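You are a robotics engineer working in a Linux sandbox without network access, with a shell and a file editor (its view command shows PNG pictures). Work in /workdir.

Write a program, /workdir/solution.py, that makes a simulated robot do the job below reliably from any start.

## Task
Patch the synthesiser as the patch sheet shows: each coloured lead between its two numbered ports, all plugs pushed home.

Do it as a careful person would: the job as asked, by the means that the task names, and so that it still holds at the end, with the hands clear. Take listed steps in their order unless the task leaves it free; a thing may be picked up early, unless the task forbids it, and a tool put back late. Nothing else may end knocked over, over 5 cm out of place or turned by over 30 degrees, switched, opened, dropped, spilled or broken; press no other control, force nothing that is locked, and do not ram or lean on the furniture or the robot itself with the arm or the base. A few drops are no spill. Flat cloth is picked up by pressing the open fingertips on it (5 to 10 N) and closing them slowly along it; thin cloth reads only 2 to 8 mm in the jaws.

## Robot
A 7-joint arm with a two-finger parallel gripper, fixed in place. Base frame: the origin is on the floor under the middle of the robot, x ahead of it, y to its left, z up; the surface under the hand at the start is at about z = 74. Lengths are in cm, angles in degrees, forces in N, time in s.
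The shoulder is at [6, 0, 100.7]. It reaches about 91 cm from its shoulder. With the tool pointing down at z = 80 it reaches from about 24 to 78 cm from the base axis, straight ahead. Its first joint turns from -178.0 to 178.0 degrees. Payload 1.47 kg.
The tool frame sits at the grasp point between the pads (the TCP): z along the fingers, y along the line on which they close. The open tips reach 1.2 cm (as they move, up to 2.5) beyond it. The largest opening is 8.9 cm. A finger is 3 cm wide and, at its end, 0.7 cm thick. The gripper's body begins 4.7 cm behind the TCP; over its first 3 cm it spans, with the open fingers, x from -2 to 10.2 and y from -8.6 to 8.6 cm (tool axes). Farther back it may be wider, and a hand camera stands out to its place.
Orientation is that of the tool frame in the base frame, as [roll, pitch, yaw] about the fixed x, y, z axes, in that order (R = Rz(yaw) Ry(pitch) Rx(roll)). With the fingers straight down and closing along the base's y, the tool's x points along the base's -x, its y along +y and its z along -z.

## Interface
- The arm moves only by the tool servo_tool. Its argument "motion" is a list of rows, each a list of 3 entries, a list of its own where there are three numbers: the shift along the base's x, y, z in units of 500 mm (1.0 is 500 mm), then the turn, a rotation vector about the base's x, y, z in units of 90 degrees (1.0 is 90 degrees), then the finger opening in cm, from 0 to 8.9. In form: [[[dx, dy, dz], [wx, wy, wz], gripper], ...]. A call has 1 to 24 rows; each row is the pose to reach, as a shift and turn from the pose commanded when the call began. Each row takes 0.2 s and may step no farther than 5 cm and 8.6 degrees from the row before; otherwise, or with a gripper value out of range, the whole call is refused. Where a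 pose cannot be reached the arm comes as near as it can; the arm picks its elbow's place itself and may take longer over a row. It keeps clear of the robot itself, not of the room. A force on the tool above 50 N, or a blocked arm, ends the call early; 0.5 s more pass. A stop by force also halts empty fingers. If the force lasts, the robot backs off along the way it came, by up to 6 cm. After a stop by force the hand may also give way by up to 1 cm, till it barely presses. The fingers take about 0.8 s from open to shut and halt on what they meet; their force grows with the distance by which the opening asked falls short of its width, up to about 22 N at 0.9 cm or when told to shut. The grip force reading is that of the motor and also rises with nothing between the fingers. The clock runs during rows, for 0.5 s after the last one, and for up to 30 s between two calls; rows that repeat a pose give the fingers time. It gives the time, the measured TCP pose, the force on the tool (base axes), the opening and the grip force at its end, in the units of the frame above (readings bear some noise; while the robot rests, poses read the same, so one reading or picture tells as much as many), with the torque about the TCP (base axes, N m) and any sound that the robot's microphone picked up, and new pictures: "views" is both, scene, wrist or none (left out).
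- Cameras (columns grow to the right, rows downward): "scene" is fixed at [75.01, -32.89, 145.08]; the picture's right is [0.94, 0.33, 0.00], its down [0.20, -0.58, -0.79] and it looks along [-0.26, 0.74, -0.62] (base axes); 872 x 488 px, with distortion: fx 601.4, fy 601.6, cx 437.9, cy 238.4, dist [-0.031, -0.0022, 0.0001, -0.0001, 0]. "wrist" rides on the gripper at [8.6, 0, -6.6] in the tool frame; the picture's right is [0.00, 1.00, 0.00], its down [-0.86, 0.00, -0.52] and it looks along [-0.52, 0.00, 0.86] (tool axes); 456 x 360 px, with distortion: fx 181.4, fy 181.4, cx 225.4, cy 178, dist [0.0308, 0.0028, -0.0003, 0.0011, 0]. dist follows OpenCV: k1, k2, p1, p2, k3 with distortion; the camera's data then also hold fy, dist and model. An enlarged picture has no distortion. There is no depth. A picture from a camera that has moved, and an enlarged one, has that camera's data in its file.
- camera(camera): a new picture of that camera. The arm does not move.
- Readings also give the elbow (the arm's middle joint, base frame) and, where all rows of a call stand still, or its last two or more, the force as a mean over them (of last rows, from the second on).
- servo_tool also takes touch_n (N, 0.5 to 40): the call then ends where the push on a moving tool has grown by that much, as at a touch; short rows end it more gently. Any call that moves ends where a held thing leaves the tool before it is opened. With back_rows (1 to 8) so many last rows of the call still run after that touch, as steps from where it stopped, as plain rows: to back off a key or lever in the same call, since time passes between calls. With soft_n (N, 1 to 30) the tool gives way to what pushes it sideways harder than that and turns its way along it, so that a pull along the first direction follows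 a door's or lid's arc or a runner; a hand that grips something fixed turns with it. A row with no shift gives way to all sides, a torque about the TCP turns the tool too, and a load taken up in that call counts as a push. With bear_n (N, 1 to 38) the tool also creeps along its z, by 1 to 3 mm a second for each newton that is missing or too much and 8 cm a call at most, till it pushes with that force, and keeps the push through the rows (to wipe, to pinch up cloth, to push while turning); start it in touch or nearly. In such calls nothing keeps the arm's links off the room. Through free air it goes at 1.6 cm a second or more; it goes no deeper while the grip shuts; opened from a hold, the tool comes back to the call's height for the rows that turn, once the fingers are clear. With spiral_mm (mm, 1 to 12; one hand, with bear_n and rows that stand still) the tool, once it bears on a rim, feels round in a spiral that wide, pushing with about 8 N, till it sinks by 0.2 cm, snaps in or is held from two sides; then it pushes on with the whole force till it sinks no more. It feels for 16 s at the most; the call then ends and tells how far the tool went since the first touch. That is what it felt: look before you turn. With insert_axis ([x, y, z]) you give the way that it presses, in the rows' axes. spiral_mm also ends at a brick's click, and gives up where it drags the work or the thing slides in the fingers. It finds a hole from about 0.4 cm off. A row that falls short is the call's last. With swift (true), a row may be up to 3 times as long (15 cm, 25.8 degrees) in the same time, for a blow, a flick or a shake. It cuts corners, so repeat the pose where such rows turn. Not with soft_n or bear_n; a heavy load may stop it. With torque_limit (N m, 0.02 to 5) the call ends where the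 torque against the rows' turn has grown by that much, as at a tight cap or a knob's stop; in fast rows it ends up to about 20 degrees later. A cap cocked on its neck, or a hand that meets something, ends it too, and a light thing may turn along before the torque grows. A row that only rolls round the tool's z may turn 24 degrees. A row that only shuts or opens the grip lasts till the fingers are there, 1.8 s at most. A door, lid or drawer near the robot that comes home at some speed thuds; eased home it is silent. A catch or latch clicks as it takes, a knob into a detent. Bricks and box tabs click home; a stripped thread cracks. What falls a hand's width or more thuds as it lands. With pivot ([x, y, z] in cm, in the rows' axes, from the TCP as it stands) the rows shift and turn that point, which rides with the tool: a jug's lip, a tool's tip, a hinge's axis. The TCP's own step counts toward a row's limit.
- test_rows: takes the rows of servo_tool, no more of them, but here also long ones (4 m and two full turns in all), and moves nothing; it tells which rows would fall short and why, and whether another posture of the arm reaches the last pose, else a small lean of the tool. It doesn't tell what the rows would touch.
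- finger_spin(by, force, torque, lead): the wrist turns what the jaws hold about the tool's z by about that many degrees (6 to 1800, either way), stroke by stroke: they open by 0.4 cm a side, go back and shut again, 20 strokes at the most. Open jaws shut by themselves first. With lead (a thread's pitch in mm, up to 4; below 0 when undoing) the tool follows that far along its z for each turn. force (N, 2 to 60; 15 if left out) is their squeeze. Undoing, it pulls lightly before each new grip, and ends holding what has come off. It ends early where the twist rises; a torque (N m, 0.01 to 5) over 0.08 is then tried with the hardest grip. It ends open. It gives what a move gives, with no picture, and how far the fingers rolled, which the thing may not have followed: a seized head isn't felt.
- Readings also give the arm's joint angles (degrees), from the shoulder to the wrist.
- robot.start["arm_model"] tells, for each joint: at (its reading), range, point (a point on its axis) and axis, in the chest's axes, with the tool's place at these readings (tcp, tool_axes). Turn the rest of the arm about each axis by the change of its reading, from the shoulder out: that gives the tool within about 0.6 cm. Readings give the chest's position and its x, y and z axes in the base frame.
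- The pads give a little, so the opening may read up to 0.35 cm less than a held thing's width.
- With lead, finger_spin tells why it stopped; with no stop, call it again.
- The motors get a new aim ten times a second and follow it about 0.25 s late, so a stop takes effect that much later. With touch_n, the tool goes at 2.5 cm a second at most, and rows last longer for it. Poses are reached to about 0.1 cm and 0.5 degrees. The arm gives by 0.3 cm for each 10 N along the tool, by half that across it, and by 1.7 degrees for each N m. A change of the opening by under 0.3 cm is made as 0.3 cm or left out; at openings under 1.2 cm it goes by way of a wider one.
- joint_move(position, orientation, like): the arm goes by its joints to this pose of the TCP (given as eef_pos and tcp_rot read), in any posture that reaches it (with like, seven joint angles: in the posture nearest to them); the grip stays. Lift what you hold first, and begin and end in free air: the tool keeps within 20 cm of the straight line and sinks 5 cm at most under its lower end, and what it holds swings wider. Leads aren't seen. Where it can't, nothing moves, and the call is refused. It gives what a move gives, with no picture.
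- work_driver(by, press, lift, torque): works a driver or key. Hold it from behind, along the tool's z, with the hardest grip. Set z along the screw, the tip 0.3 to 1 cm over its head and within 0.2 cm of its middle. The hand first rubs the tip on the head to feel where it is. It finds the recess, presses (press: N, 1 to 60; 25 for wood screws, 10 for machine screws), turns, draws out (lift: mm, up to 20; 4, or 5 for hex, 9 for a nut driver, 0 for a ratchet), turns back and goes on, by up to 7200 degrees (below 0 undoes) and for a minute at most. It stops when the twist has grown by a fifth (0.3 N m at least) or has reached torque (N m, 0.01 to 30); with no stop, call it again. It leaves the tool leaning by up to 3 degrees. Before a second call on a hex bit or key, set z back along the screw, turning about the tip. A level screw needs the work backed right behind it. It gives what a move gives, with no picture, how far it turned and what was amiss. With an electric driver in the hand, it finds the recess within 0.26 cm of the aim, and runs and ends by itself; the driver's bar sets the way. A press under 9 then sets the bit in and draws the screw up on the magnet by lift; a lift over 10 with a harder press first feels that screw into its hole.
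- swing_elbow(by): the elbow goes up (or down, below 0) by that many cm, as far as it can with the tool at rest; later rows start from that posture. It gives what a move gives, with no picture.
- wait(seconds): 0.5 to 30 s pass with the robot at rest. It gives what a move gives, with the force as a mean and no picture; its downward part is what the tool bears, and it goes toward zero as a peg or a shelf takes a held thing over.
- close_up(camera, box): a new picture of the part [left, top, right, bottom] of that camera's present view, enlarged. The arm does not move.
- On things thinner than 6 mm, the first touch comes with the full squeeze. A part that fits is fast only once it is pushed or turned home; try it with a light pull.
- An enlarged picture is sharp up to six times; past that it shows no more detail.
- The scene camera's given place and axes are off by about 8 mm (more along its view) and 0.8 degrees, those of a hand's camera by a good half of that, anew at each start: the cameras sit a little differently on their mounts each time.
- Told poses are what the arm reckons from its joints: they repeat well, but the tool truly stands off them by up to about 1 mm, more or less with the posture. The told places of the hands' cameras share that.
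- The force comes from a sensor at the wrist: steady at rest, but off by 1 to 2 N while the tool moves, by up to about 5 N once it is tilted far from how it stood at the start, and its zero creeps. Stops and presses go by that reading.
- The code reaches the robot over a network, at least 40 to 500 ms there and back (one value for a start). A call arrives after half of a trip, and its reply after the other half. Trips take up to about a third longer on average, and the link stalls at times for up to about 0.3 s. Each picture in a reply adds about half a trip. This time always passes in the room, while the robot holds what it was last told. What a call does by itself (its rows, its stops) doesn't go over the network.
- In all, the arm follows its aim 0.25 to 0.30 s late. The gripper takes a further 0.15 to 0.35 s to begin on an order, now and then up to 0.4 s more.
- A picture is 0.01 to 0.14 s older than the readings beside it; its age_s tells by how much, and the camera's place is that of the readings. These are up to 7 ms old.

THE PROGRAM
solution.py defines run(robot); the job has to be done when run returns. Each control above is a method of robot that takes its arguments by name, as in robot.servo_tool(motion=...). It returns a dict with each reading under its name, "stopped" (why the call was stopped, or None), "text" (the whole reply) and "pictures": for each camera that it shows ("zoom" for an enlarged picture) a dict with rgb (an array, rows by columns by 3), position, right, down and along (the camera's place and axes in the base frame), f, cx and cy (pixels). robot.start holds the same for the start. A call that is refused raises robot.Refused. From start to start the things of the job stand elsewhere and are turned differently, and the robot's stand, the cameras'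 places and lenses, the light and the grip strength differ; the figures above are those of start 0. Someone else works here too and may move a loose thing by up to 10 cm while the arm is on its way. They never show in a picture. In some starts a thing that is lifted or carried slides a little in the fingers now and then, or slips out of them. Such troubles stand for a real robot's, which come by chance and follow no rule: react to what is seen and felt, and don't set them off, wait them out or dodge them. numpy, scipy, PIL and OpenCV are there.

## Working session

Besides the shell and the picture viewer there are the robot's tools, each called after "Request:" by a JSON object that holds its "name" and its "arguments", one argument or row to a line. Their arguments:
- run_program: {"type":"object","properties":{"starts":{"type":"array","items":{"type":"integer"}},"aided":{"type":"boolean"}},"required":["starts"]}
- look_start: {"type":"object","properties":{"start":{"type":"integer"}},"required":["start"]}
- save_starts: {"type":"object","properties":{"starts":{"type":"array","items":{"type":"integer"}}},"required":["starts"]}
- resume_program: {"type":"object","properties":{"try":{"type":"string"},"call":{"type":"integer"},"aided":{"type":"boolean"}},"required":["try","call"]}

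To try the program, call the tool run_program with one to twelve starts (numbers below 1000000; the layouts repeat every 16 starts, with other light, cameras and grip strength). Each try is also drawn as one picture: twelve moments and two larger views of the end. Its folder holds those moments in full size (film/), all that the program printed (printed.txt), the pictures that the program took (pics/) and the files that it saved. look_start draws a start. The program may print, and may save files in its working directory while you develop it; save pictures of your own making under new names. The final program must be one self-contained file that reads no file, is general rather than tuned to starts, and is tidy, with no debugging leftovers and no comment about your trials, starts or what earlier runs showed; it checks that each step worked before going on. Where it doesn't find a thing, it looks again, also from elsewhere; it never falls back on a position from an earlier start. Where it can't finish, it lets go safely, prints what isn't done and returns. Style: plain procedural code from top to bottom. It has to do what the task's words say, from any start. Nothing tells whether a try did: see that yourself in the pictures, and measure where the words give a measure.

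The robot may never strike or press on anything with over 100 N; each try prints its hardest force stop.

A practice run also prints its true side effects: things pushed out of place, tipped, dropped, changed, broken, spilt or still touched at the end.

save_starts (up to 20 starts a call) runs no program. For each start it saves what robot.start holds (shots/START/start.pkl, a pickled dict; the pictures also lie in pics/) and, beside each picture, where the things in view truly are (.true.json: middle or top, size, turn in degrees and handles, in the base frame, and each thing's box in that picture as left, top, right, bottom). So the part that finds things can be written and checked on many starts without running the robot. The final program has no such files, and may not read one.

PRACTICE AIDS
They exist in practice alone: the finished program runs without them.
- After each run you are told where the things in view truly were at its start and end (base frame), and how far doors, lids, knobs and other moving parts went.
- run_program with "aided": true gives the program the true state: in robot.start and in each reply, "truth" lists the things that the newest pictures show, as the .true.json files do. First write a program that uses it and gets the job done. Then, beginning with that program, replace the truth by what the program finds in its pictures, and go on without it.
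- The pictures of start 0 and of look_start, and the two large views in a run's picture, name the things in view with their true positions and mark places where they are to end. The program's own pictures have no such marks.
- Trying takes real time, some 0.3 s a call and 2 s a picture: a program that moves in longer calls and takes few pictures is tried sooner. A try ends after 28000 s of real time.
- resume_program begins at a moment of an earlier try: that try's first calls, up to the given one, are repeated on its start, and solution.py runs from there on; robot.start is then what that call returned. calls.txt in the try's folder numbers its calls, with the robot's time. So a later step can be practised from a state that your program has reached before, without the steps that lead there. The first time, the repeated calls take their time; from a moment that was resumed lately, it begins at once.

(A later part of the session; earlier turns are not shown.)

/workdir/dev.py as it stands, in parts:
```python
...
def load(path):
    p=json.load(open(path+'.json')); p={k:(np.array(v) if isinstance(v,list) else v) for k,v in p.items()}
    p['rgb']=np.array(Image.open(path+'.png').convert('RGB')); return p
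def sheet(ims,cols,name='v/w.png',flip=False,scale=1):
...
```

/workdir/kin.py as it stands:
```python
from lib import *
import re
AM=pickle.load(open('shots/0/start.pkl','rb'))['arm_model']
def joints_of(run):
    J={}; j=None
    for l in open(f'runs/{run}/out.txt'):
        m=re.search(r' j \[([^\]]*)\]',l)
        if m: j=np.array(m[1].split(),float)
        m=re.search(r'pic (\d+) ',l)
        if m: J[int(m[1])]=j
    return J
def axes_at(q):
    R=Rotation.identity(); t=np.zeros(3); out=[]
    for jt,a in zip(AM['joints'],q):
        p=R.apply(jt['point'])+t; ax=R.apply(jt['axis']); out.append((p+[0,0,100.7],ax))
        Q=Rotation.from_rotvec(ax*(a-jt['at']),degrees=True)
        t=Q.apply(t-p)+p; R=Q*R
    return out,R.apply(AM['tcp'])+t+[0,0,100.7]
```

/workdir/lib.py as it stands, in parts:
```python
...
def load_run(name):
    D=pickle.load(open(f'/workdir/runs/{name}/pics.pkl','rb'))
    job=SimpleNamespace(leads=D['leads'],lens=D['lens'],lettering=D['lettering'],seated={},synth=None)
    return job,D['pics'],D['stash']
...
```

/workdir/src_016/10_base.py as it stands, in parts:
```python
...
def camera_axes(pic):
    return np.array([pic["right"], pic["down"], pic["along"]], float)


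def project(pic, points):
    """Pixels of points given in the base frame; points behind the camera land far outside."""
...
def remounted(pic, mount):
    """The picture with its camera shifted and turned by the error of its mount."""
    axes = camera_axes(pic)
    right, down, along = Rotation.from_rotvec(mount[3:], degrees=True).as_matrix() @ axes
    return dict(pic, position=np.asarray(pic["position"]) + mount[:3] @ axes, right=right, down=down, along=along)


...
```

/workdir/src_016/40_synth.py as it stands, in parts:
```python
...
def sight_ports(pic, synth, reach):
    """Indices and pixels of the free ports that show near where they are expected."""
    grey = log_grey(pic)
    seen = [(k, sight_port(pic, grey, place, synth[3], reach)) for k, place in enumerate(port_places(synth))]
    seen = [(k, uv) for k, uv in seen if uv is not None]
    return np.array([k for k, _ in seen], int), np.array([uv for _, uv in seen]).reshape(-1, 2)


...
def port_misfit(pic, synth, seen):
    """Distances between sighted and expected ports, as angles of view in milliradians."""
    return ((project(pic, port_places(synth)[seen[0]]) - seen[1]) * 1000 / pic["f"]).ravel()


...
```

```bash
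cd /workdir && python3 - <<'EOF'
s=open('kin.py').read()
s=s.replace("for jt,a in zip(AM['joints'],q):","for jt,a in zip([dict(point=AM['point'][i],axis=AM['axis'][i],at=AM['at'][i]) for i in range(7)],q):")
s+='''
def offset_pic(p,ax,dq):
    w=np.zeros(3); d=np.zeros(3)
    for (pt,a),e in zip(ax,np.radians(dq)): w+=a*e; d+=np.cross(a*e,np.array(p['position'])-pt)
    Q=Rotation.from_rotvec(w)
    return dict(p,position=p['position']+d,right=Q.apply(p['right']),down=Q.apply(p['down']),along=Q.apply(p['along']))
'''
open('kin.py','w').write(s)
EOF
cat > t45.py <<'EOF'
from kin import *
run=sys.argv[1]; job,P,S=load_run(run); J=joints_of(run)
ids=[i for i,e in enumerate(P[:int(sys.argv[2])])]
true=np.array(eval(sys.argv[3]))
D=[]
for i in ids:
    s=sight_ports(P[i]['pic'],true,1.1)
    if len(s[0])>=4: D.append((i,P[i]['pic'],s,axes_at(J[i])[0]))
print(np.array(P[3]['pos'])-axes_at(J[3])[1])
for wq in (1000,3,0.5):
    def mis(v): return np.concatenate([port_misfit(remounted(offset_pic(p,ax,v[10:]),v[4:10]),v[:4],s) for i,p,s,ax in D]+[v[4:10]*3,[(v[2]-77.6)*2],v[10:]*wq])
    f=least_squares(mis,np.r_[true,np.zeros(13)],loss='soft_l1',f_scale=1.5); v=f.x
    print(wq,v[:4],v[4:10],v[10:],'%.2f'%np.median(abs(f.fun)))
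    print('  ',{i:round(float(np.median(abs(port_misfit(remounted(offset_pic(p,ax,v[10:]),v[4:10]),v[:4],s)))),1) for i,p,s,ax in D})
EOF
python3 t45.py 016_start161 32 '[59.77,28.47,77.6,43.3]'; python3 t45.py 014_start17 16 '[59.77,28.47,77.6,43.3]'
```

```text
[0.21 0.29 0.35]
1000 [59.78 28.57 77.72 43.5 ] [ 0.06  0.5   0.1  -0.13 -0.12  0.23] [-0.   -0.3   0.    0.03  0.   -0.15 -0.  ] 0.78
   {0: 1.1, 1: 0.2, 2: 1.5, 3: 2.4, 4: 0.6, 5: 0.9, 6: 0.4, 7: 0.7, 8: 1.1, 10: 1.3, 11: 0.5, 12: 1.3, 13: 1.3, 14: 3.0, 15: 0.5, 16: 1.2, 17: 0.5, 18: 2.1, 19: 0.4, 23: 0.2, 25: 0.8, 27: 0.4, 29: 1.4, 31: 0.3}
3 [59.64 28.74 77.55 43.46] [ 0.15  0.47  0.24 -0.27 -0.38  0.54] [ 0.08 -0.29  0.03  0.11  0.   -0.27  0.49] 0.68
   {0: 0.5, 1: 0.4, 2: 1.0, 3: 0.9, 4: 0.6, 5: 0.4, 6: 1.1, 7: 0.7, 8: 0.8, 10: 0.9, 11: 0.8, 12: 0.7, 13: 0.3, 14: 1.4, 15: 0.6, 16: 0.8, 17: 0.8, 18: 0.6, 19: 0.6, 23: 0.6, 25: 0.4, 27: 0.5, 29: 0.8, 31: 0.7}
0.5 [58.27 31.25 77.54 46.15] [ 0.14  0.47  0.25 -0.23 -0.45  0.67] [ 2.76 -0.29  0.02  0.13  0.01 -0.28  0.61] 0.67
   {0: 0.6, 1: 0.4, 2: 1.0, 3: 0.9, 4: 0.8, 5: 0.3, 6: 1.1, 7: 0.6, 8: 0.8, 10: 0.9, 11: 0.7, 12: 0.7, 13: 0.4, 14: 1.3, 15: 0.6, 16: 0.8, 17: 0.9, 18: 0.6, 19: 0.6, 23: 0.5, 25: 0.4, 27: 0.5, 29: 0.7, 31: 0.6}
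[-0.17 -0.27 -0.44]
1000 [59.83 28.54 77.72 43.32] [-0.23  0.06  0.45  0.49  0.1   0.35] [-0.  0.  0.  0.  0. -0. -0.] 0.66
   {0: 0.6, 1: 0.3, 2: 1.9, 3: 0.3, 4: 1.1, 5: 0.6, 6: 0.7, 7: 0.7, 8: 0.8, 9: 0.7, 11: 0.9, 13: 0.6}
3 [59.8  28.54 77.6  43.2 ] [-0.16  0.03  0.51  0.42  0.16  0.24] [-0.    0.01 -0.01  0.04  0.03 -0.06 -0.05] 0.62
   {0: 0.4, 1: 0.5, 2: 0.9, 3: 0.4, 4: 1.1, 5: 0.4, 6: 1.0, 7: 0.8, 8: 0.6, 9: 0.6, 11: 0.9, 13: 0.7}
0.5 [59.98 28.21 77.6  42.83] [-0.15  0.03  0.51  0.42  0.17  0.22] [-0.37  0.01 -0.01  0.04  0.03 -0.06 -0.08] 0.62
   {0: 0.4, 1: 0.5, 2: 0.9, 3: 0.4, 4: 1.1, 5: 0.4, 6: 1.0, 7: 0.8, 8: 0.6, 9: 0.6, 11: 0.9, 13: 0.7}
```

```bash
cd /workdir && cat > t46.py <<'EOF'
from kin import *
import os
ALL={}
for run in sorted(os.listdir('runs')):
    if run[:3] not in ('013','014','015','016'): continue
    job,P,S=load_run(run); J=joints_of(run)
    n=next((i for i,e in enumerate(P) if e['by']=='held_view' or e['seated']),40); n=min(n,40)
    e0=next(e for e in P if e['synth'] is not None); syn,mount=e0['synth'],e0['mount']
    if '161' in run: syn,mount=np.array([59.77,28.47,77.6,43.3]),np.array([0,.5,0,0,0,0])
    D=[]
    for i in range(n):
        s=sight_ports(remounted(P[i]['pic'],mount),syn,0.7)
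        if len(s[0])>=4: D.append((i,{k:v for k,v in P[i]['pic'].items() if k!='rgb'},s,axes_at(J[i])[0],P[i]['by'],J[i]))
    ALL[run]=(syn,mount,D)
    def mis(v): return np.concatenate([port_misfit(remounted(offset_pic(p,ax,v[10:]),v[4:10]),v[:4],s) for i,p,s,ax,_,_ in D]+[v[4:10]*3,[(v[2]-77.6)*30],v[10:]*5])
    f=least_squares(mis,np.r_[syn,mount,np.zeros(7)],loss='soft_l1',f_scale=1.5); v=f.x
    print(run[:3],run[9:].rjust(3),len(D),'z %.2f'%syn[2],'dmount',v[4:10]-mount,'dq',v[11:],'%.2f'%np.median(abs(f.fun)))
pickle.dump(ALL,open('cal.pkl','wb'))
EOF
python3 t46.py
```

```text
013  18 13 z 77.56 dmount [ 0.01  0.    0.02  0.06  0.11 -0.2 ] dq [ 0.02  0.04  0.   -0.01 -0.01 -0.3 ] 0.54
013  20 12 z 77.59 dmount [ 0.12 -0.03  0.07 -0.15  0.05 -0.23] dq [-0.06 -0.02 -0.06 -0.02 -0.04 -0.2 ] 0.70
013  21 14 z 77.65 dmount [-0.05  0.07 -0.04 -0.03  0.14 -0.05] dq [ 0.16 -0.04 -0.01 -0.02  0.05 -0.16] 0.67
013  22 10 z 77.71 dmount [ 0.09 -0.01 -0.01  0.06  0.15 -0.24] dq [ 0.02 -0.04  0.05 -0.04  0.02 -0.04] 0.62
013  23 11 z 77.59 dmount [ 0.    0.03 -0.03 -0.01 -0.06  0.11] dq [ 0.02 -0.04  0.    0.    0.01  0.12] 0.61
013  25 12 z 77.61 dmount [-0.03  0.01 -0.   -0.17 -0.08  0.07] dq [ 0.04 -0.1  -0.07  0.13 -0.03  0.14] 0.47
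013  27 12 z 77.62 dmount [ 0.08  0.05 -0.02 -0.13 -0.01 -0.1 ] dq [ 0.01 -0.06  0.01  0.01 -0.04 -0.05] 0.54
013  28 14 z 77.61 dmount [ 0.06 -0.04  0.04  0.   -0.06 -0.04] dq [ 0.04 -0.09 -0.07 -0.02 -0.03  0.03] 0.55
013  29 12 z 77.48 dmount [-0.06  0.06 -0.06  0.14  0.01  0.08] dq [ 0.01 -0.09 -0.01  0.08  0.05  0.  ] 0.61
013  30 14 z 77.64 dmount [-0.05 -0.07  0.06  0.07 -0.14  0.15] dq [-0.01  0.   -0.01  0.03 -0.04  0.23] 0.49
013  33 12 z 77.53 dmount [-0.02  0.02 -0.    0.01 -0.1   0.13] dq [ 0.04 -0.05 -0.08  0.02  0.    0.13] 0.53
013  47 14 z 77.58 dmount [ 0.1  -0.01  0.02  0.06  0.07 -0.08] dq [-0.05  0.04  0.06 -0.06 -0.01 -0.06] 0.69
014  17 12 z 77.70 dmount [ 0.04 -0.06  0.07  0.08  0.04 -0.11] dq [ 0.01 -0.01  0.04  0.03 -0.06 -0.04] 0.62
014  26 11 z 77.63 dmount [ 0.02  0.   -0.02 -0.11 -0.04  0.16] dq [ 0.05 -0.01 -0.07 -0.08 -0.    0.15] 0.46
014  30 13 z 77.63 dmount [ 0.06 -0.08  0.05  0.07  0.01 -0.01] dq [ 0.02 -0.02 -0.04  0.05 -0.04  0.07] 0.62
014  47 14 z 77.59 dmount [ 0.02 -0.03  0.02  0.08 -0.14  0.26] dq [-0.05  0.04  0.05 -0.07 -0.02  0.33] 0.66
015  26 11 z 77.62 dmount [ 0.09  0.01 -0.04 -0.11  0.19 -0.23] dq [ 0.05  0.01 -0.06 -0.09 -0.   -0.29] 0.52
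015  30 13 z 77.64 dmount [ 0.1  -0.06  0.05 -0.    0.13 -0.21] dq [ 0.02 -0.02 -0.05  0.04 -0.04 -0.16] 0.59
015  42 11 z 77.64 dmount [ 0.04  0.03 -0.03 -0.15  0.01 -0.02] dq [ 0.06 -0.05 -0.01 -0.09 -0.02  0.02] 0.48
015  46 14 z 77.54 dmount [ 0.04  0.03 -0.03  0.07  0.2  -0.39] dq [ 0.04 -0.04 -0.01  0.02  0.03 -0.51] 0.66
016 160 14 z 77.63 dmount [ 0.04 -0.09  0.06  0.06  0.16 -0.39] dq [-0.01 -0.03 -0.03  0.03 -0.05 -0.39] 0.60
016 161 29 z 77.60 dmount [ 0.11 -0.02  0.23 -0.15 -0.35  0.5 ] dq [-0.29  0.03  0.11  0.01 -0.27  0.41] 0.65
016 162 12 z 77.49 dmount [ 0.    0.08 -0.06  0.08  0.12 -0.19] dq [ 0.03 -0.06 -0.05  0.01  0.07 -0.31] 0.58
016 163 11 z 77.62 dmount [ 0.06 -0.02  0.04  0.07 -0.02 -0.01] dq [-0.03 -0.16  0.04 -0.08 -0.03  0.07] 0.48
016 164 12 z 77.60 dmount [ 0.03 -0.01  0.07 -0.2  -0.05 -0.03] dq [-0.06 -0.04 -0.04  0.   -0.04  0.05] 0.52
016 165 14 z 77.59 dmount [-0.08 -0.03 -0.01  0.13  0.06 -0.01] dq [ 0.07 -0.02 -0.01  0.04  0.01 -0.07] 0.54
016 166 12 z 77.45 dmount [-0.    0.02  0.04  0.08 -0.03  0.06] dq [-0.08 -0.08  0.03 -0.05  0.06  0.07] 0.63
016 167 12 z 77.43 dmount [ 0.03  0.19 -0.13  0.03  0.    0.12] dq [ 0.07 -0.08 -0.08 -0.04  0.11  0.01] 0.51
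016 168 12 z 77.39 dmount [-0.14  0.15 -0.07 -0.06 -0.14  0.28] dq [-0.12 -0.13  0.05  0.1   0.06  0.24] 0.53
016 169 12 z 77.51 dmount [-0.05  0.06 -0.05 -0.03 -0.16  0.2 ] dq [ 0.03 -0.19 -0.09  0.04  0.04  0.19] 0.54
016 171 12 z 77.59 dmount [ 0.05  0.03 -0.01 -0.05  0.05 -0.18] dq [ 0.01 -0.02 -0.   -0.   -0.02 -0.2 ] 0.55
016 175 13 z 77.56 dmount [ 0.1  -0.01 -0.04  0.03  0.13 -0.11] dq [ 0.04  0.04 -0.09 -0.04  0.02 -0.14] 0.63
```

```bash
cd /workdir && cat > t47.py <<'EOF'
from lib import *
import os
F={}
for run in sorted(os.listdir('runs')):
    if run[:3] not in ('013','014','015','016'): continue
    job,P,S=load_run(run)
    first=next(i for i,e in enumerate(P) if e['by']=='overview')
    F[run]=dict(lens=job.lens,pics=[e for e in P[:first+1]],mount=P[first]['mount'],synth=P[first]['synth'])
pickle.dump(F,open('fing.pkl','wb'))
ims=[]
for run in ('016_start161','016_start168','013_start25','015_start42'):
    W=[e['pic']['rgb'] for e in F[run]['pics'] if e['pic']['f']<200]
    for im in (W[0],W[4],np.max(W,0)):
        c=im[170:330,60:390].astype(float); ims.append(np.uint8(np.clip(255*(c/160)**0.7,0,255))[::-1,::-1])
dev.sheet(ims,3,scale=1.4)
EOF
python3 t47.py
```

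```text
(no output)
```

View /workdir/v/w.png

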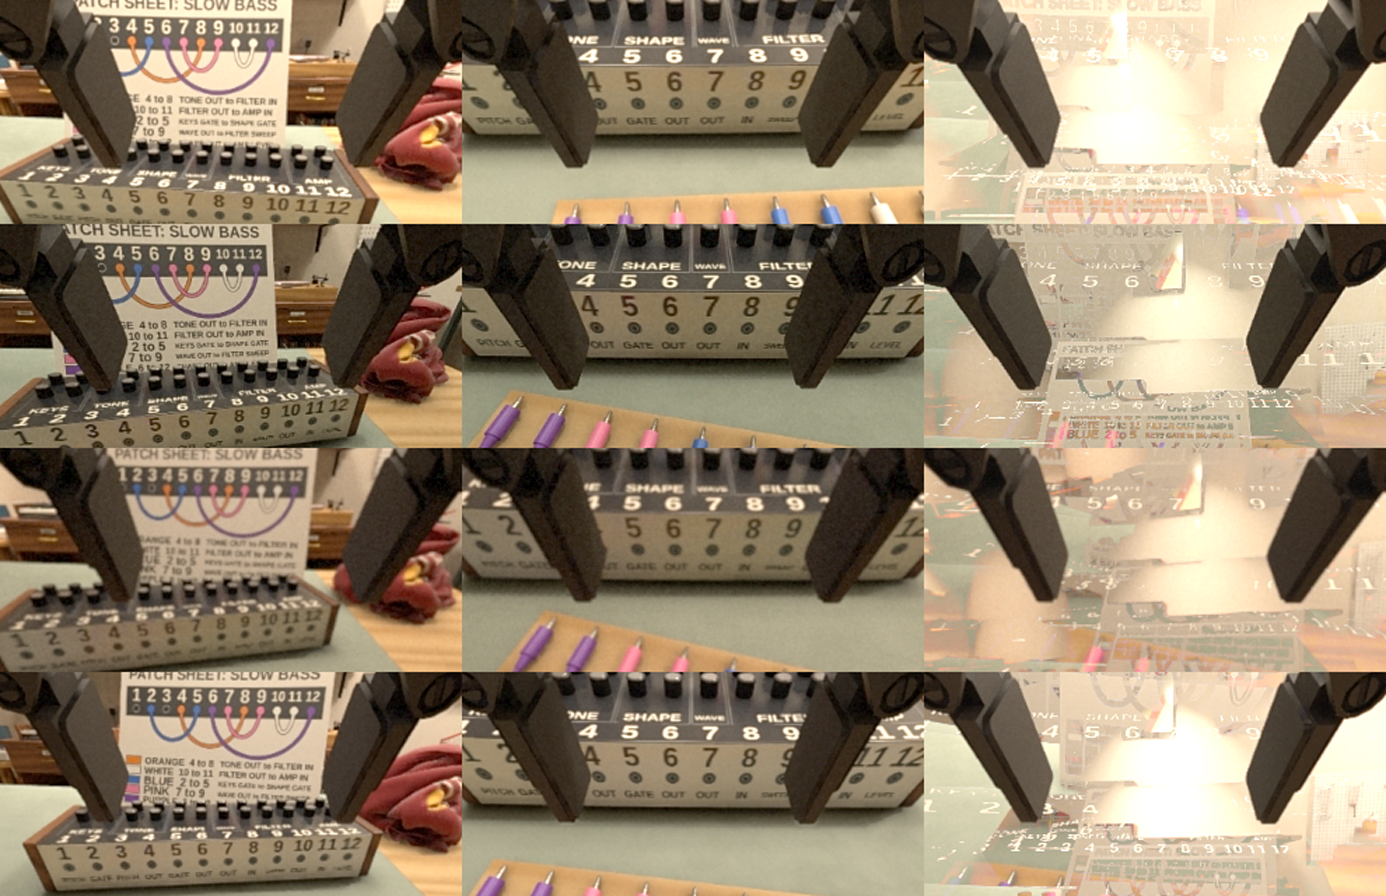

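```bash
cd /workdir && cat > t48.py <<'EOF'
from kin import *
from scipy.ndimage import map_coordinates
F=pickle.load(open('fing.pkl','rb')); C=pickle.load(open('cal.pkl','rb'))
def finger_outline(pics):
    light=cv2.resize(np.max([np.float32(p['rgb']).mean(2) for p in pics],0),None,fx=4,fy=4,interpolation=cv2.INTER_CUBIC)
    box=np.ones((25,25),np.uint8)
    lo,hi=cv2.erode(light,box),cv2.dilate(light,box)
    ref=np.median(light)
    dark=np.uint8(light<np.clip((lo+hi)/2,0.42*ref,0.8*ref))
    return (cv2.distanceTransform(1-dark,cv2.DIST_L2,5)-cv2.distanceTransform(dark,cv2.DIST_L2,5))/4,light,ref
def points(g):
    xf,xn,yi,zt,yo,yb=g
    c=np.array([[xf,yi,-1.5],[xf,yi,zt],[xn,yi,zt],[xn,yo,zt],[xn,yb,-1.5]])
    ts=[np.linspace(0,.85,6),np.linspace(.15,.85,6),np.linspace(.35,.65,3),np.linspace(.15,1,6)]
    p=np.concatenate([c[i]+t[:,None]*(c[i+1]-c[i]) for i,t in enumerate(ts)])
    return np.r_[p,p*[1,-1,1]]
def fmis(lens,sdf,pts):
    uv=project(lens,pts)*4+1.5
    return map_coordinates(sdf,uv.T[::-1],order=1,mode='nearest')
def lens_of(run):
    L=F[run]['lens']; E=F[run]['pics']; pos=[];A=[]
    for e in E:
        if e['pic']['f']>200: continue
        R=Rotation.from_euler('xyz',e['rot'],degrees=True).inv(); pos.append(R.apply(np.array(e['pic']['position'])-e['pos'])); A.append(R.apply(camera_axes(e['pic'])))
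    return np.mean(pos,0),np.mean(A,0)
if __name__=='__main__':
    ims=[]; g=[-1.5,1.5,4.44,1.2,5.14,5.14]
    for run in F:
        print(run,*lens_of(run)[0],lens_of(run)[1][2],F[run]['lens']['position'],F[run]['lens']['f'],F[run]['lens']['cx'],F[run]['lens']['cy']) if run in ('016_start161','016_start168','013_start25','015_start42') else None
    for run in ('016_start161','016_start168','013_start25','015_start42','016_start160','016_start175'):
        W=[e['pic'] for e in F[run]['pics'] if e['pic']['f']<200 and e['by']=='survey_synth'][:5]
        sdf,light,ref=finger_outline(W)
        im=cv2.cvtColor(np.uint8(np.clip(light*150/ref,0,255)),cv2.COLOR_GRAY2RGB); im[np.abs(sdf)<0.3]=(255,0,0)
        L=F[run]['lens']; L['position'],(L['right'],L['down'],L['along'])=lens_of(run)
        for u in (project(remounted(L,F[run]['mount']),points(g))*4+1.5).round().astype(int): cv2.circle(im,tuple(map(int,u)),3,(0,255,0),-1)
        ims.append(im[780:1240,380:1420][::-1,::-1])
    dev.sheet(ims,2,scale=0.66)
EOF
python3 t48.py
```

```text
013_start25 8.706409474326263 0.048615096331098395 -6.6138397013656505 [-0.52  0.    0.86] [ 8.71 -0.02 -6.59] 181.4 225.4 178.0
015_start42 8.699741509864669 -0.05674822176112366 -6.607686446555564 [-0.52 -0.    0.86] [ 8.7   0.   -6.58] 181.4 225.4 178.0
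016_start161 8.607879093797635 0.0475439982899902 -6.575362808243446 [-0.52  0.    0.86] [ 8.65  0.07 -6.59] 181.4 225.4 178.0
016_start168 8.709082386074659 -0.030619622722551705 -6.619679068897874 [-0.52  0.    0.86] [ 8.71 -0.05 -6.57] 181.4 225.4 178.0
```

View /workdir/v/w.png

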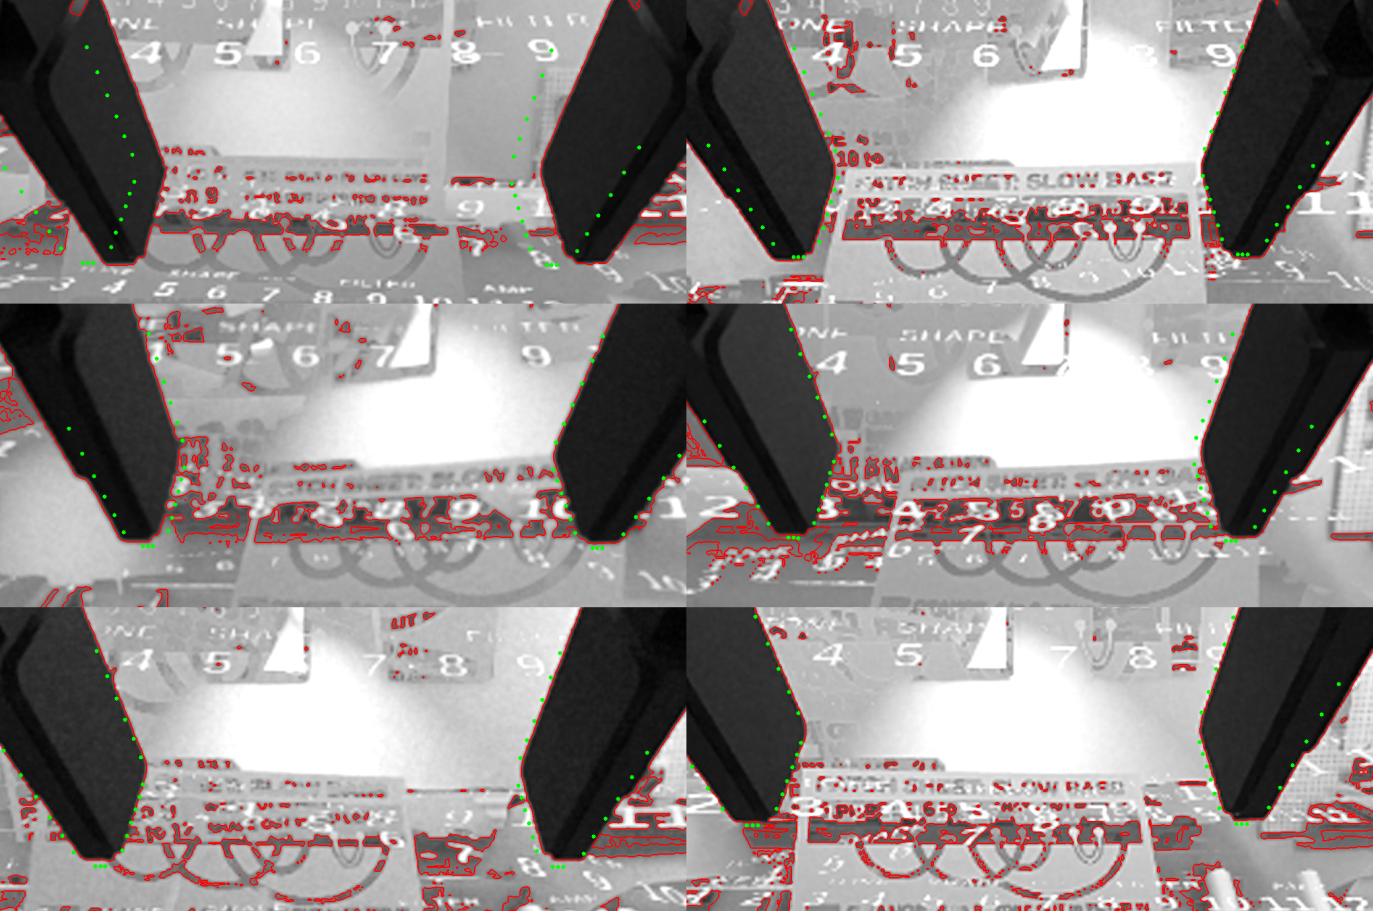

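```bash
cd /workdir && cat > t49.py <<'EOF'
from t48 import *
def outline(pics,frac=0.45):
    light=cv2.resize(np.max([np.float32(p['rgb']).mean(2) for p in pics],0),None,fx=4,fy=4,interpolation=cv2.INTER_CUBIC)
    ref=np.median(light)
    dark=np.uint8(light<frac*ref)
    return (cv2.distanceTransform(1-dark,cv2.DIST_L2,5)-cv2.distanceTransform(dark,cv2.DIST_L2,5))/4,light,ref
runs=[r for r in F if r[:3] in('013','016') or r in('015_start42','015_start46','014_start17','014_start26')]
SD={}
for run in runs:
    W=[e for e in F[run]['pics'] if e['pic']['f']<200 and e['by']=='survey_synth'][:5]
    SD[run]=outline([e['pic'] for e in W])
    L=F[run]['lens']; tip=np.array([0,4.44,1.2])
    uv=np.array([project(e['pic'],e['pos']+Rotation.from_euler('xyz',e['rot'],degrees=True).apply(tip)) for e in W])
    F[run]['dev']=(uv.mean(0)-project(L,tip),uv.std(0))
    L['position'],(L['right'],L['down'],L['along'])=lens_of(run)
def fit(run,g,x0=None):
    syn,mount,D=C[run]; pts=points(g); L=F[run]['lens']
    def mis(v): return np.concatenate([port_misfit(remounted(offset_pic(p,ax,v[10:]),v[4:10]),v[:4],s) for i,p,s,ax,_,_ in D]+[v[4:10]*3,[(v[2]-77.6)*10],v[10:]*6,fmis(remounted(L,v[4:10]),SD[run][0],pts)*3])
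    return least_squares(mis,np.r_[syn,mount,np.zeros(7)] if x0 is None else x0,loss='soft_l1',f_scale=1.5).x
if __name__=='__main__':
    g=np.array([-1.5,1.5,4.44,1.2,5.14,5.3]); X={}
    # ports-only mounts with joint offsets as the reference for the geometry
    for run in runs:
        syn,mount,D=C[run]
        def mis(v): return np.concatenate([port_misfit(remounted(offset_pic(p,ax,v[10:]),v[4:10]),v[:4],s) for i,p,s,ax,_,_ in D]+[v[4:10]*3,[(v[2]-77.6)*30],v[10:]*8])
        X[run]=least_squares(mis,np.r_[syn,mount,np.zeros(7)],loss='soft_l1',f_scale=1.5).x
    for it in range(3):
        g=least_squares(lambda g:np.concatenate([fmis(remounted(F[r]['lens'],X[r][4:10]),SD[r][0],points(g)) for r in runs]),g,loss='soft_l1',f_scale=1).x
        R=np.array([fmis(remounted(F[r]['lens'],X[r][4:10]),SD[r][0],points(g)) for r in runs])
        print('g',g,'rms',np.sqrt((R**2).mean())); print(np.median(R,0).reshape(2,-1).round(1))
        if it<2:
            for run in runs: X[run]=fit(run,g,X[run])
    for run,r in zip(runs,R):
        L=remounted(F[run]['lens'],X[run][4:10]); sdf,light,ref=SD[run]
        ins=map_coordinates(light,(project(L,points(g*[.6,.6,1,.3,1,1]))*4+1.5).T[::-1])[np.r_[0:12,21:33]]
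        out=map_coordinates(light,(project(L,points(g+[-.5,.3,-.15,.25,.3,.3]))*4+1.5).T[::-1])
        print(run[9:].rjust(3),X[run][4:10],'med %.2f max %.1f'%(np.median(abs(r)),abs(r).max()),'ref %.0f in %.2f out %.2f'%(ref,np.percentile(ins,90)/ref,np.percentile(out,5)/ref),*F[run]['dev'])
    pickle.dump((g,X),open('fingfit.pkl','wb'))
EOF
python3 t49.py
```

```text
g [-2.08  1.01  4.75  1.57  5.51  5.65] rms 1.3627316
[[-0.3 -0.1  0.   0.  -0.   0.   0.1 -0.  -0.3 -0.3 -0.4 -0.5 -0.3 -0.2 -0.2 -0.3  0.3  0.7 -0.6 -0.3  0.3]
 [-0.2  0.2  0.2 -0.   0.2  0.2  0.7  0.7  0.4  0.3  0.3  0.2 -0.1 -0.2  0.  -0.4 -0.5  0.6 -0.6 -0.1  0.6]]
g [-2.08  1.    4.75  1.57  5.51  5.66] rms 0.5218623
[[-0.2  0.1  0.1 -0.   0.2  0.1  0.3  0.3 -0.1 -0.1 -0.4 -0.2  0.   0.1  0.1 -0.3  0.3  0.7 -0.5 -0.2  0.3]
 [-0.1 -0.1  0.  -0.1 -0.   0.1  0.1  0.   0.1  0.  -0.2 -0.4 -0.  -0.1  0.  -0.3  0.1  0.8 -0.7 -0.3  0.3]]
g [-2.08  1.    4.76  1.58  5.51  5.66] rms 0.5141683
[[-0.3  0.   0.  -0.   0.1  0.1  0.3  0.3 -0.  -0.1 -0.4 -0.2  0.   0.1  0.1 -0.3  0.3  0.8 -0.5 -0.2  0.3]
 [-0.1 -0.1  0.1  0.  -0.1  0.1  0.2  0.1  0.1 -0.  -0.2 -0.4 -0.  -0.1 -0.  -0.3  0.   0.8 -0.7 -0.3  0.3]]
 18 [-0.24 -0.21 -0.48  0.26 -0.34  0.14] med 0.45 max 1.4 ref 91 in 0.29 out 0.67 [0.59 0.16] [0.34 0.39]
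 20 [ 0.49 -0.25 -0.72  0.19 -0.45  0.43] med 0.36 max 1.7 ref 147 in 0.34 out 0.56 [1.38 0.53] [0.16 0.4 ]
 21 [-0.16  0.07  0.31 -0.27 -0.14 -0.28] med 0.32 max 1.1 ref 95 in 0.29 out 0.73 [-0.22  1.38] [0.26 0.32]
 22 [ 0.39 -0.3  -0.08  0.1   0.12  0.26] med 0.31 max 1.4 ref 106 in 0.34 out 0.61 [1.37 0.57] [0.48 0.39]
 23 [-0.05 -0.28  0.22 -0.18 -0.58  0.19] med 0.27 max 1.7 ref 107 in 0.38 out 0.68 [1.19 0.81] [0.31 0.65]
 25 [ 0.61 -0.11  0.21  0.09  0.15  0.22] med 0.63 max 1.9 ref 86 in 0.34 out 0.59 [-1.49 -0.32] [0.3  0.36]
 27 [ 0.22 -0.1  -0.11  0.48  0.48  0.12] med 0.27 max 1.2 ref 98 in 0.31 out 0.68 [0.13 0.25] [0.31 0.27]
 28 [ 0.11 -0.   -0.75 -0.27  0.05 -0.47] med 0.23 max 1.4 ref 84 in 0.30 out 0.74 [-0.15  0.91] [0.29 0.34]
 29 [-0.23  0.75  0.32  0.48 -0.57 -0.26] med 0.34 max 1.2 ref 137 in 0.29 out 0.85 [-0.5  0.2] [0.05 0.23]
 30 [ 0.37  0.29  0.19  0.68 -0.62 -0.08] med 0.45 max 1.0 ref 86 in 0.29 out 0.69 [-1.17  0.32] [0.22 0.25]
 33 [ 0.24 -0.38 -0.04 -0.2   0.1  -0.19] med 0.36 max 1.7 ref 103 in 0.30 out 0.63 [-0.52 -0.24] [0.24 0.38]
 47 [ 0.22  0.21 -0.87 -0.15 -0.45  0.35] med 0.30 max 1.6 ref 82 in 0.33 out 0.61 [-0.25 -0.21] [0.2 0.4]
 17 [-0.11 -0.02  0.5   0.41  0.18  0.27] med 0.35 max 1.1 ref 114 in 0.30 out 0.59 [1.46 0.43] [0.26 0.52]
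 26 [-0.41 -0.02 -0.89 -0.43  0.15 -0.4 ] med 0.26 max 1.4 ref 104 in 0.32 out 0.75 [-0.64  0.57] [0.33 0.25]
 42 [-0.05 -0.28 -0.14  0.02  0.41  0.2 ] med 0.34 max 1.1 ref 97 in 0.37 out 0.71 [ 0.96 -0.17] [0.36 0.26]
 46 [-0.06  0.29 -0.89  0.2  -0.02  0.26] med 0.29 max 1.0 ref 97 in 0.32 out 0.87 [1.01 1.12] [0.41 0.29]
160 [-0.09  0.12  0.25  0.28  0.18 -0.17] med 0.29 max 1.1 ref 92 in 0.33 out 0.75 [0.65 0.48] [0.3 0.4]
161 [ 0.21  0.46  0.22 -0.15 -0.12  0.12] med 0.31 max 1.6 ref 108 in 0.27 out 0.64 [0.25 0.04] [0.33 0.35]
162 [ 0.27  0.02 -0.2  -0.46 -0.35  0.3 ] med 0.33 max 1.3 ref 148 in 0.32 out 0.58 [-1.04 -0.84] [0.41 0.31]
163 [-0.12  0.08  0.67  0.6  -0.06 -0.56] med 0.39 max 1.0 ref 111 in 0.32 out 0.64 [-1.26 -0.59] [0.32 0.22]
164 [-0.09 -0.03 -0.29 -0.63  0.3  -0.15] med 0.27 max 1.0 ref 93 in 0.28 out 0.70 [0.02 1.33] [0.42 0.14]
165 [-0.26  0.29  0.21 -0.06 -0.38  0.16] med 0.26 max 1.0 ref 115 in 0.41 out 0.65 [ 1.07 -0.5 ] [0.47 0.52]
166 [-0.64  0.23  0.04  0.15  0.24  0.  ] med 0.50 max 2.3 ref 95 in 0.33 out 0.68 [-0.28 -0.33] [0.43 0.26]
167 [-0.09 -0.4  -0.96 -0.38 -0.01  0.08] med 0.38 max 1.7 ref 81 in 0.30 out 0.48 [ 1.15 -0.02] [0.37 0.49]
168 [-0.13  0.3  -0.02  0.19  0.17 -0.29] med 0.31 max 1.5 ref 80 in 0.32 out 0.66 [-1.08 -0.47] [0.46 0.59]
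169 [ 0.3  -0.09  0.8  -0.34  0.03 -0.34] med 0.20 max 1.0 ref 92 in 0.34 out 0.70 [1.33 0.25] [0.42 0.38]
171 [-0.35 -0.08 -0.36 -0.21 -0.03  0.26] med 0.53 max 1.5 ref 107 in 0.40 out 0.69 [-0.63 -0.6 ] [0.3  0.39]
175 [-0.39 -0.54  0.74  0.13  0.44 -0.58] med 0.31 max 1.5 ref 119 in 0.34 out 0.65 [0.46 1.03] [0.39 0.55]
```

```bash
cd /workdir && cat > t50.py <<'EOF'
from t49 import *
g,X=pickle.load(open('fingfit.pkl','rb'))
g=np.array([-1.36,1.51,4.44,1.03,5.14,5.28])
for it in range(2):
    for run in runs: X[run]=fit(run,g,X[run])
    f=lambda h:np.r_[h[:2],4.44,h[2:]]
    g=f(least_squares(lambda h:np.concatenate([fmis(remounted(F[r]['lens'],X[r][4:10]),SD[r][0],points(f(h))) for r in runs]),np.delete(g,2),loss='soft_l1',f_scale=1).x)
print(g)
pickle.dump((g,X),open('fingfit2.pkl','wb'))
def err(L,m,ref,p):
    a,b=remounted(L,m),remounted(L,ref)
    return a['position']+((p-b['position'])@camera_axes(b).T)@camera_axes(a)-p
res={}
for run in runs+['161b']:
    r=run if run!='161b' else '016_start161'
    syn,mount,D=C[r]; D=[d for d in D if d[4]=='survey_synth' and (d[0]<9)==(run!='161b')]
    L=F[r]['lens']; pts=points(g)
    for name,wf,wp in (('ports',0,1),('f3',3,1),('f6',6,1),('f12',12,1),('fonly',2,0)):
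        def mis(v): return np.concatenate([wp*port_misfit(remounted(p,v[4:10]),v[:4],s) for i,p,s,ax,_,_ in D]+[v[4:10]*3,[(v[2]-77.6)*2],fmis(remounted(L,v[4:10]),SD[r][0],pts)*wf])
        v=least_squares(mis,np.r_[syn,np.zeros(6)],loss='soft_l1',f_scale=1.5).x
        e=np.r_[err(L,v[4:],X[r][4:10],np.array([0,0,2.5])),err(L,v[4:],X[r][4:10],np.array([-1,0,12.]))]
        res.setdefault(name,[]).append(e)
        if '161' in run or '168' in run: print(run,name,v,e)
for k,e in res.items():
    e=np.array(e); print(k,'mean',e[:-1].mean(0),'rms',np.sqrt((e**2).mean(0)),'max',abs(e).max(0))
EOF
python3 t50.py
```

```text
[-1.36  1.51  4.44  1.03  5.14  5.28]
016_start161 ports [59.59 28.73 78.05 43.86  0.26  1.02 -0.11 -0.02 -0.1   0.59] [-0.36  0.07 -0.59 -0.38  0.04 -0.59]
016_start161 f3 [59.49 28.44 77.52 43.6   0.18  0.5   0.01 -0.24 -0.02  0.43] [ 0.06 -0.03 -0.19  0.08 -0.06 -0.19]
016_start161 f6 [59.46 28.44 77.44 43.6   0.18  0.52  0.06 -0.46 -0.07  0.38] [ 0.06 -0.02 -0.13  0.11 -0.04 -0.12]
016_start161 f12 [59.45 28.45 77.46 43.3   0.19  0.47  0.12 -0.26 -0.08  0.17] [ 0.04 -0.01 -0.08  0.06 -0.02 -0.07]
016_start161 fonly [59.77 28.47 77.6  43.3   0.03  0.63  0.08 -1.26 -0.97  0.07] [ 0.09  0.01 -0.04  0.27  0.14 -0.03]
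016_start168 ports [ 52.17 -20.06  77.39  11.27  -0.02   0.11   0.02   0.28   0.32  -0.49] [0.11 0.06 0.11 0.09 0.05 0.11]
016_start168 f3 [ 52.26 -20.07  77.52  11.33  -0.09   0.26   0.02   0.3    0.25  -0.46] [-0.02  0.01  0.03 -0.04  0.01  0.03]
016_start168 f6 [ 52.27 -20.07  77.52  11.39  -0.1    0.26   0.02   0.3    0.23  -0.4 ] [-0.02  0.01  0.03 -0.05  0.01  0.02]
016_start168 f12 [ 52.26 -20.05  77.51  11.54  -0.13   0.27   0.02   0.26   0.1   -0.33] [-0.02  0.    0.03 -0.04  0.02  0.03]
016_start168 fonly [ 52.17 -20.06  77.47  11.27  -0.19   0.28   0.02   0.21  -0.1   -0.19] [-0.02 -0.    0.03 -0.03  0.03  0.03]
161b ports [60.37 28.66 77.83 43.24 -0.46  0.08  0.4   1.69 -0.01  0.2 ] [-0.08 -0.68  0.09 -0.38 -0.7   0.05]
161b f3 [59.83 29.05 77.79 43.59  0.17  0.18  0.33  1.3  -0.11  0.31] [-0.07 -0.02  0.04 -0.31 -0.04  0.01]
161b f6 [59.82 29.06 77.78 43.49  0.18  0.19  0.31  1.28 -0.12  0.22] [-0.06 -0.02  0.02 -0.3  -0.02 -0.01]
161b f12 [59.68 29.   77.65 43.4   0.16  0.32  0.23  0.54 -0.31  0.08] [-0.02 -0.   -0.01 -0.13  0.03 -0.02]
161b fonly [59.77 28.47 77.6  43.3   0.03  0.63  0.08 -1.26 -0.97  0.07] [ 0.09  0.01 -0.04  0.27  0.14 -0.03]
ports mean [-0.01 -0.   -0.   -0.01 -0.01 -0.  ] rms [0.09 0.15 0.13 0.11 0.15 0.13] max [0.36 0.68 0.59 0.38 0.7  0.59]
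f3 mean [-0. -0. -0. -0. -0. -0.] rms [0.02 0.01 0.04 0.07 0.02 0.04] max [0.07 0.03 0.19 0.31 0.06 0.19]
f6 mean [-0. -0. -0. -0. -0. -0.] rms [0.02 0.01 0.03 0.07 0.01 0.03] max [0.06 0.02 0.13 0.3  0.04 0.12]
f12 mean [-0. -0.  0. -0. -0.  0.] rms [0.02 0.   0.02 0.05 0.02 0.02] max [0.04 0.01 0.08 0.13 0.03 0.07]
fonly mean [ 0.    0.01 -0.01  0.02  0.   -0.01] rms [0.07 0.03 0.05 0.32 0.13 0.08] max [0.24 0.15 0.26 1.16 0.45 0.39]
```

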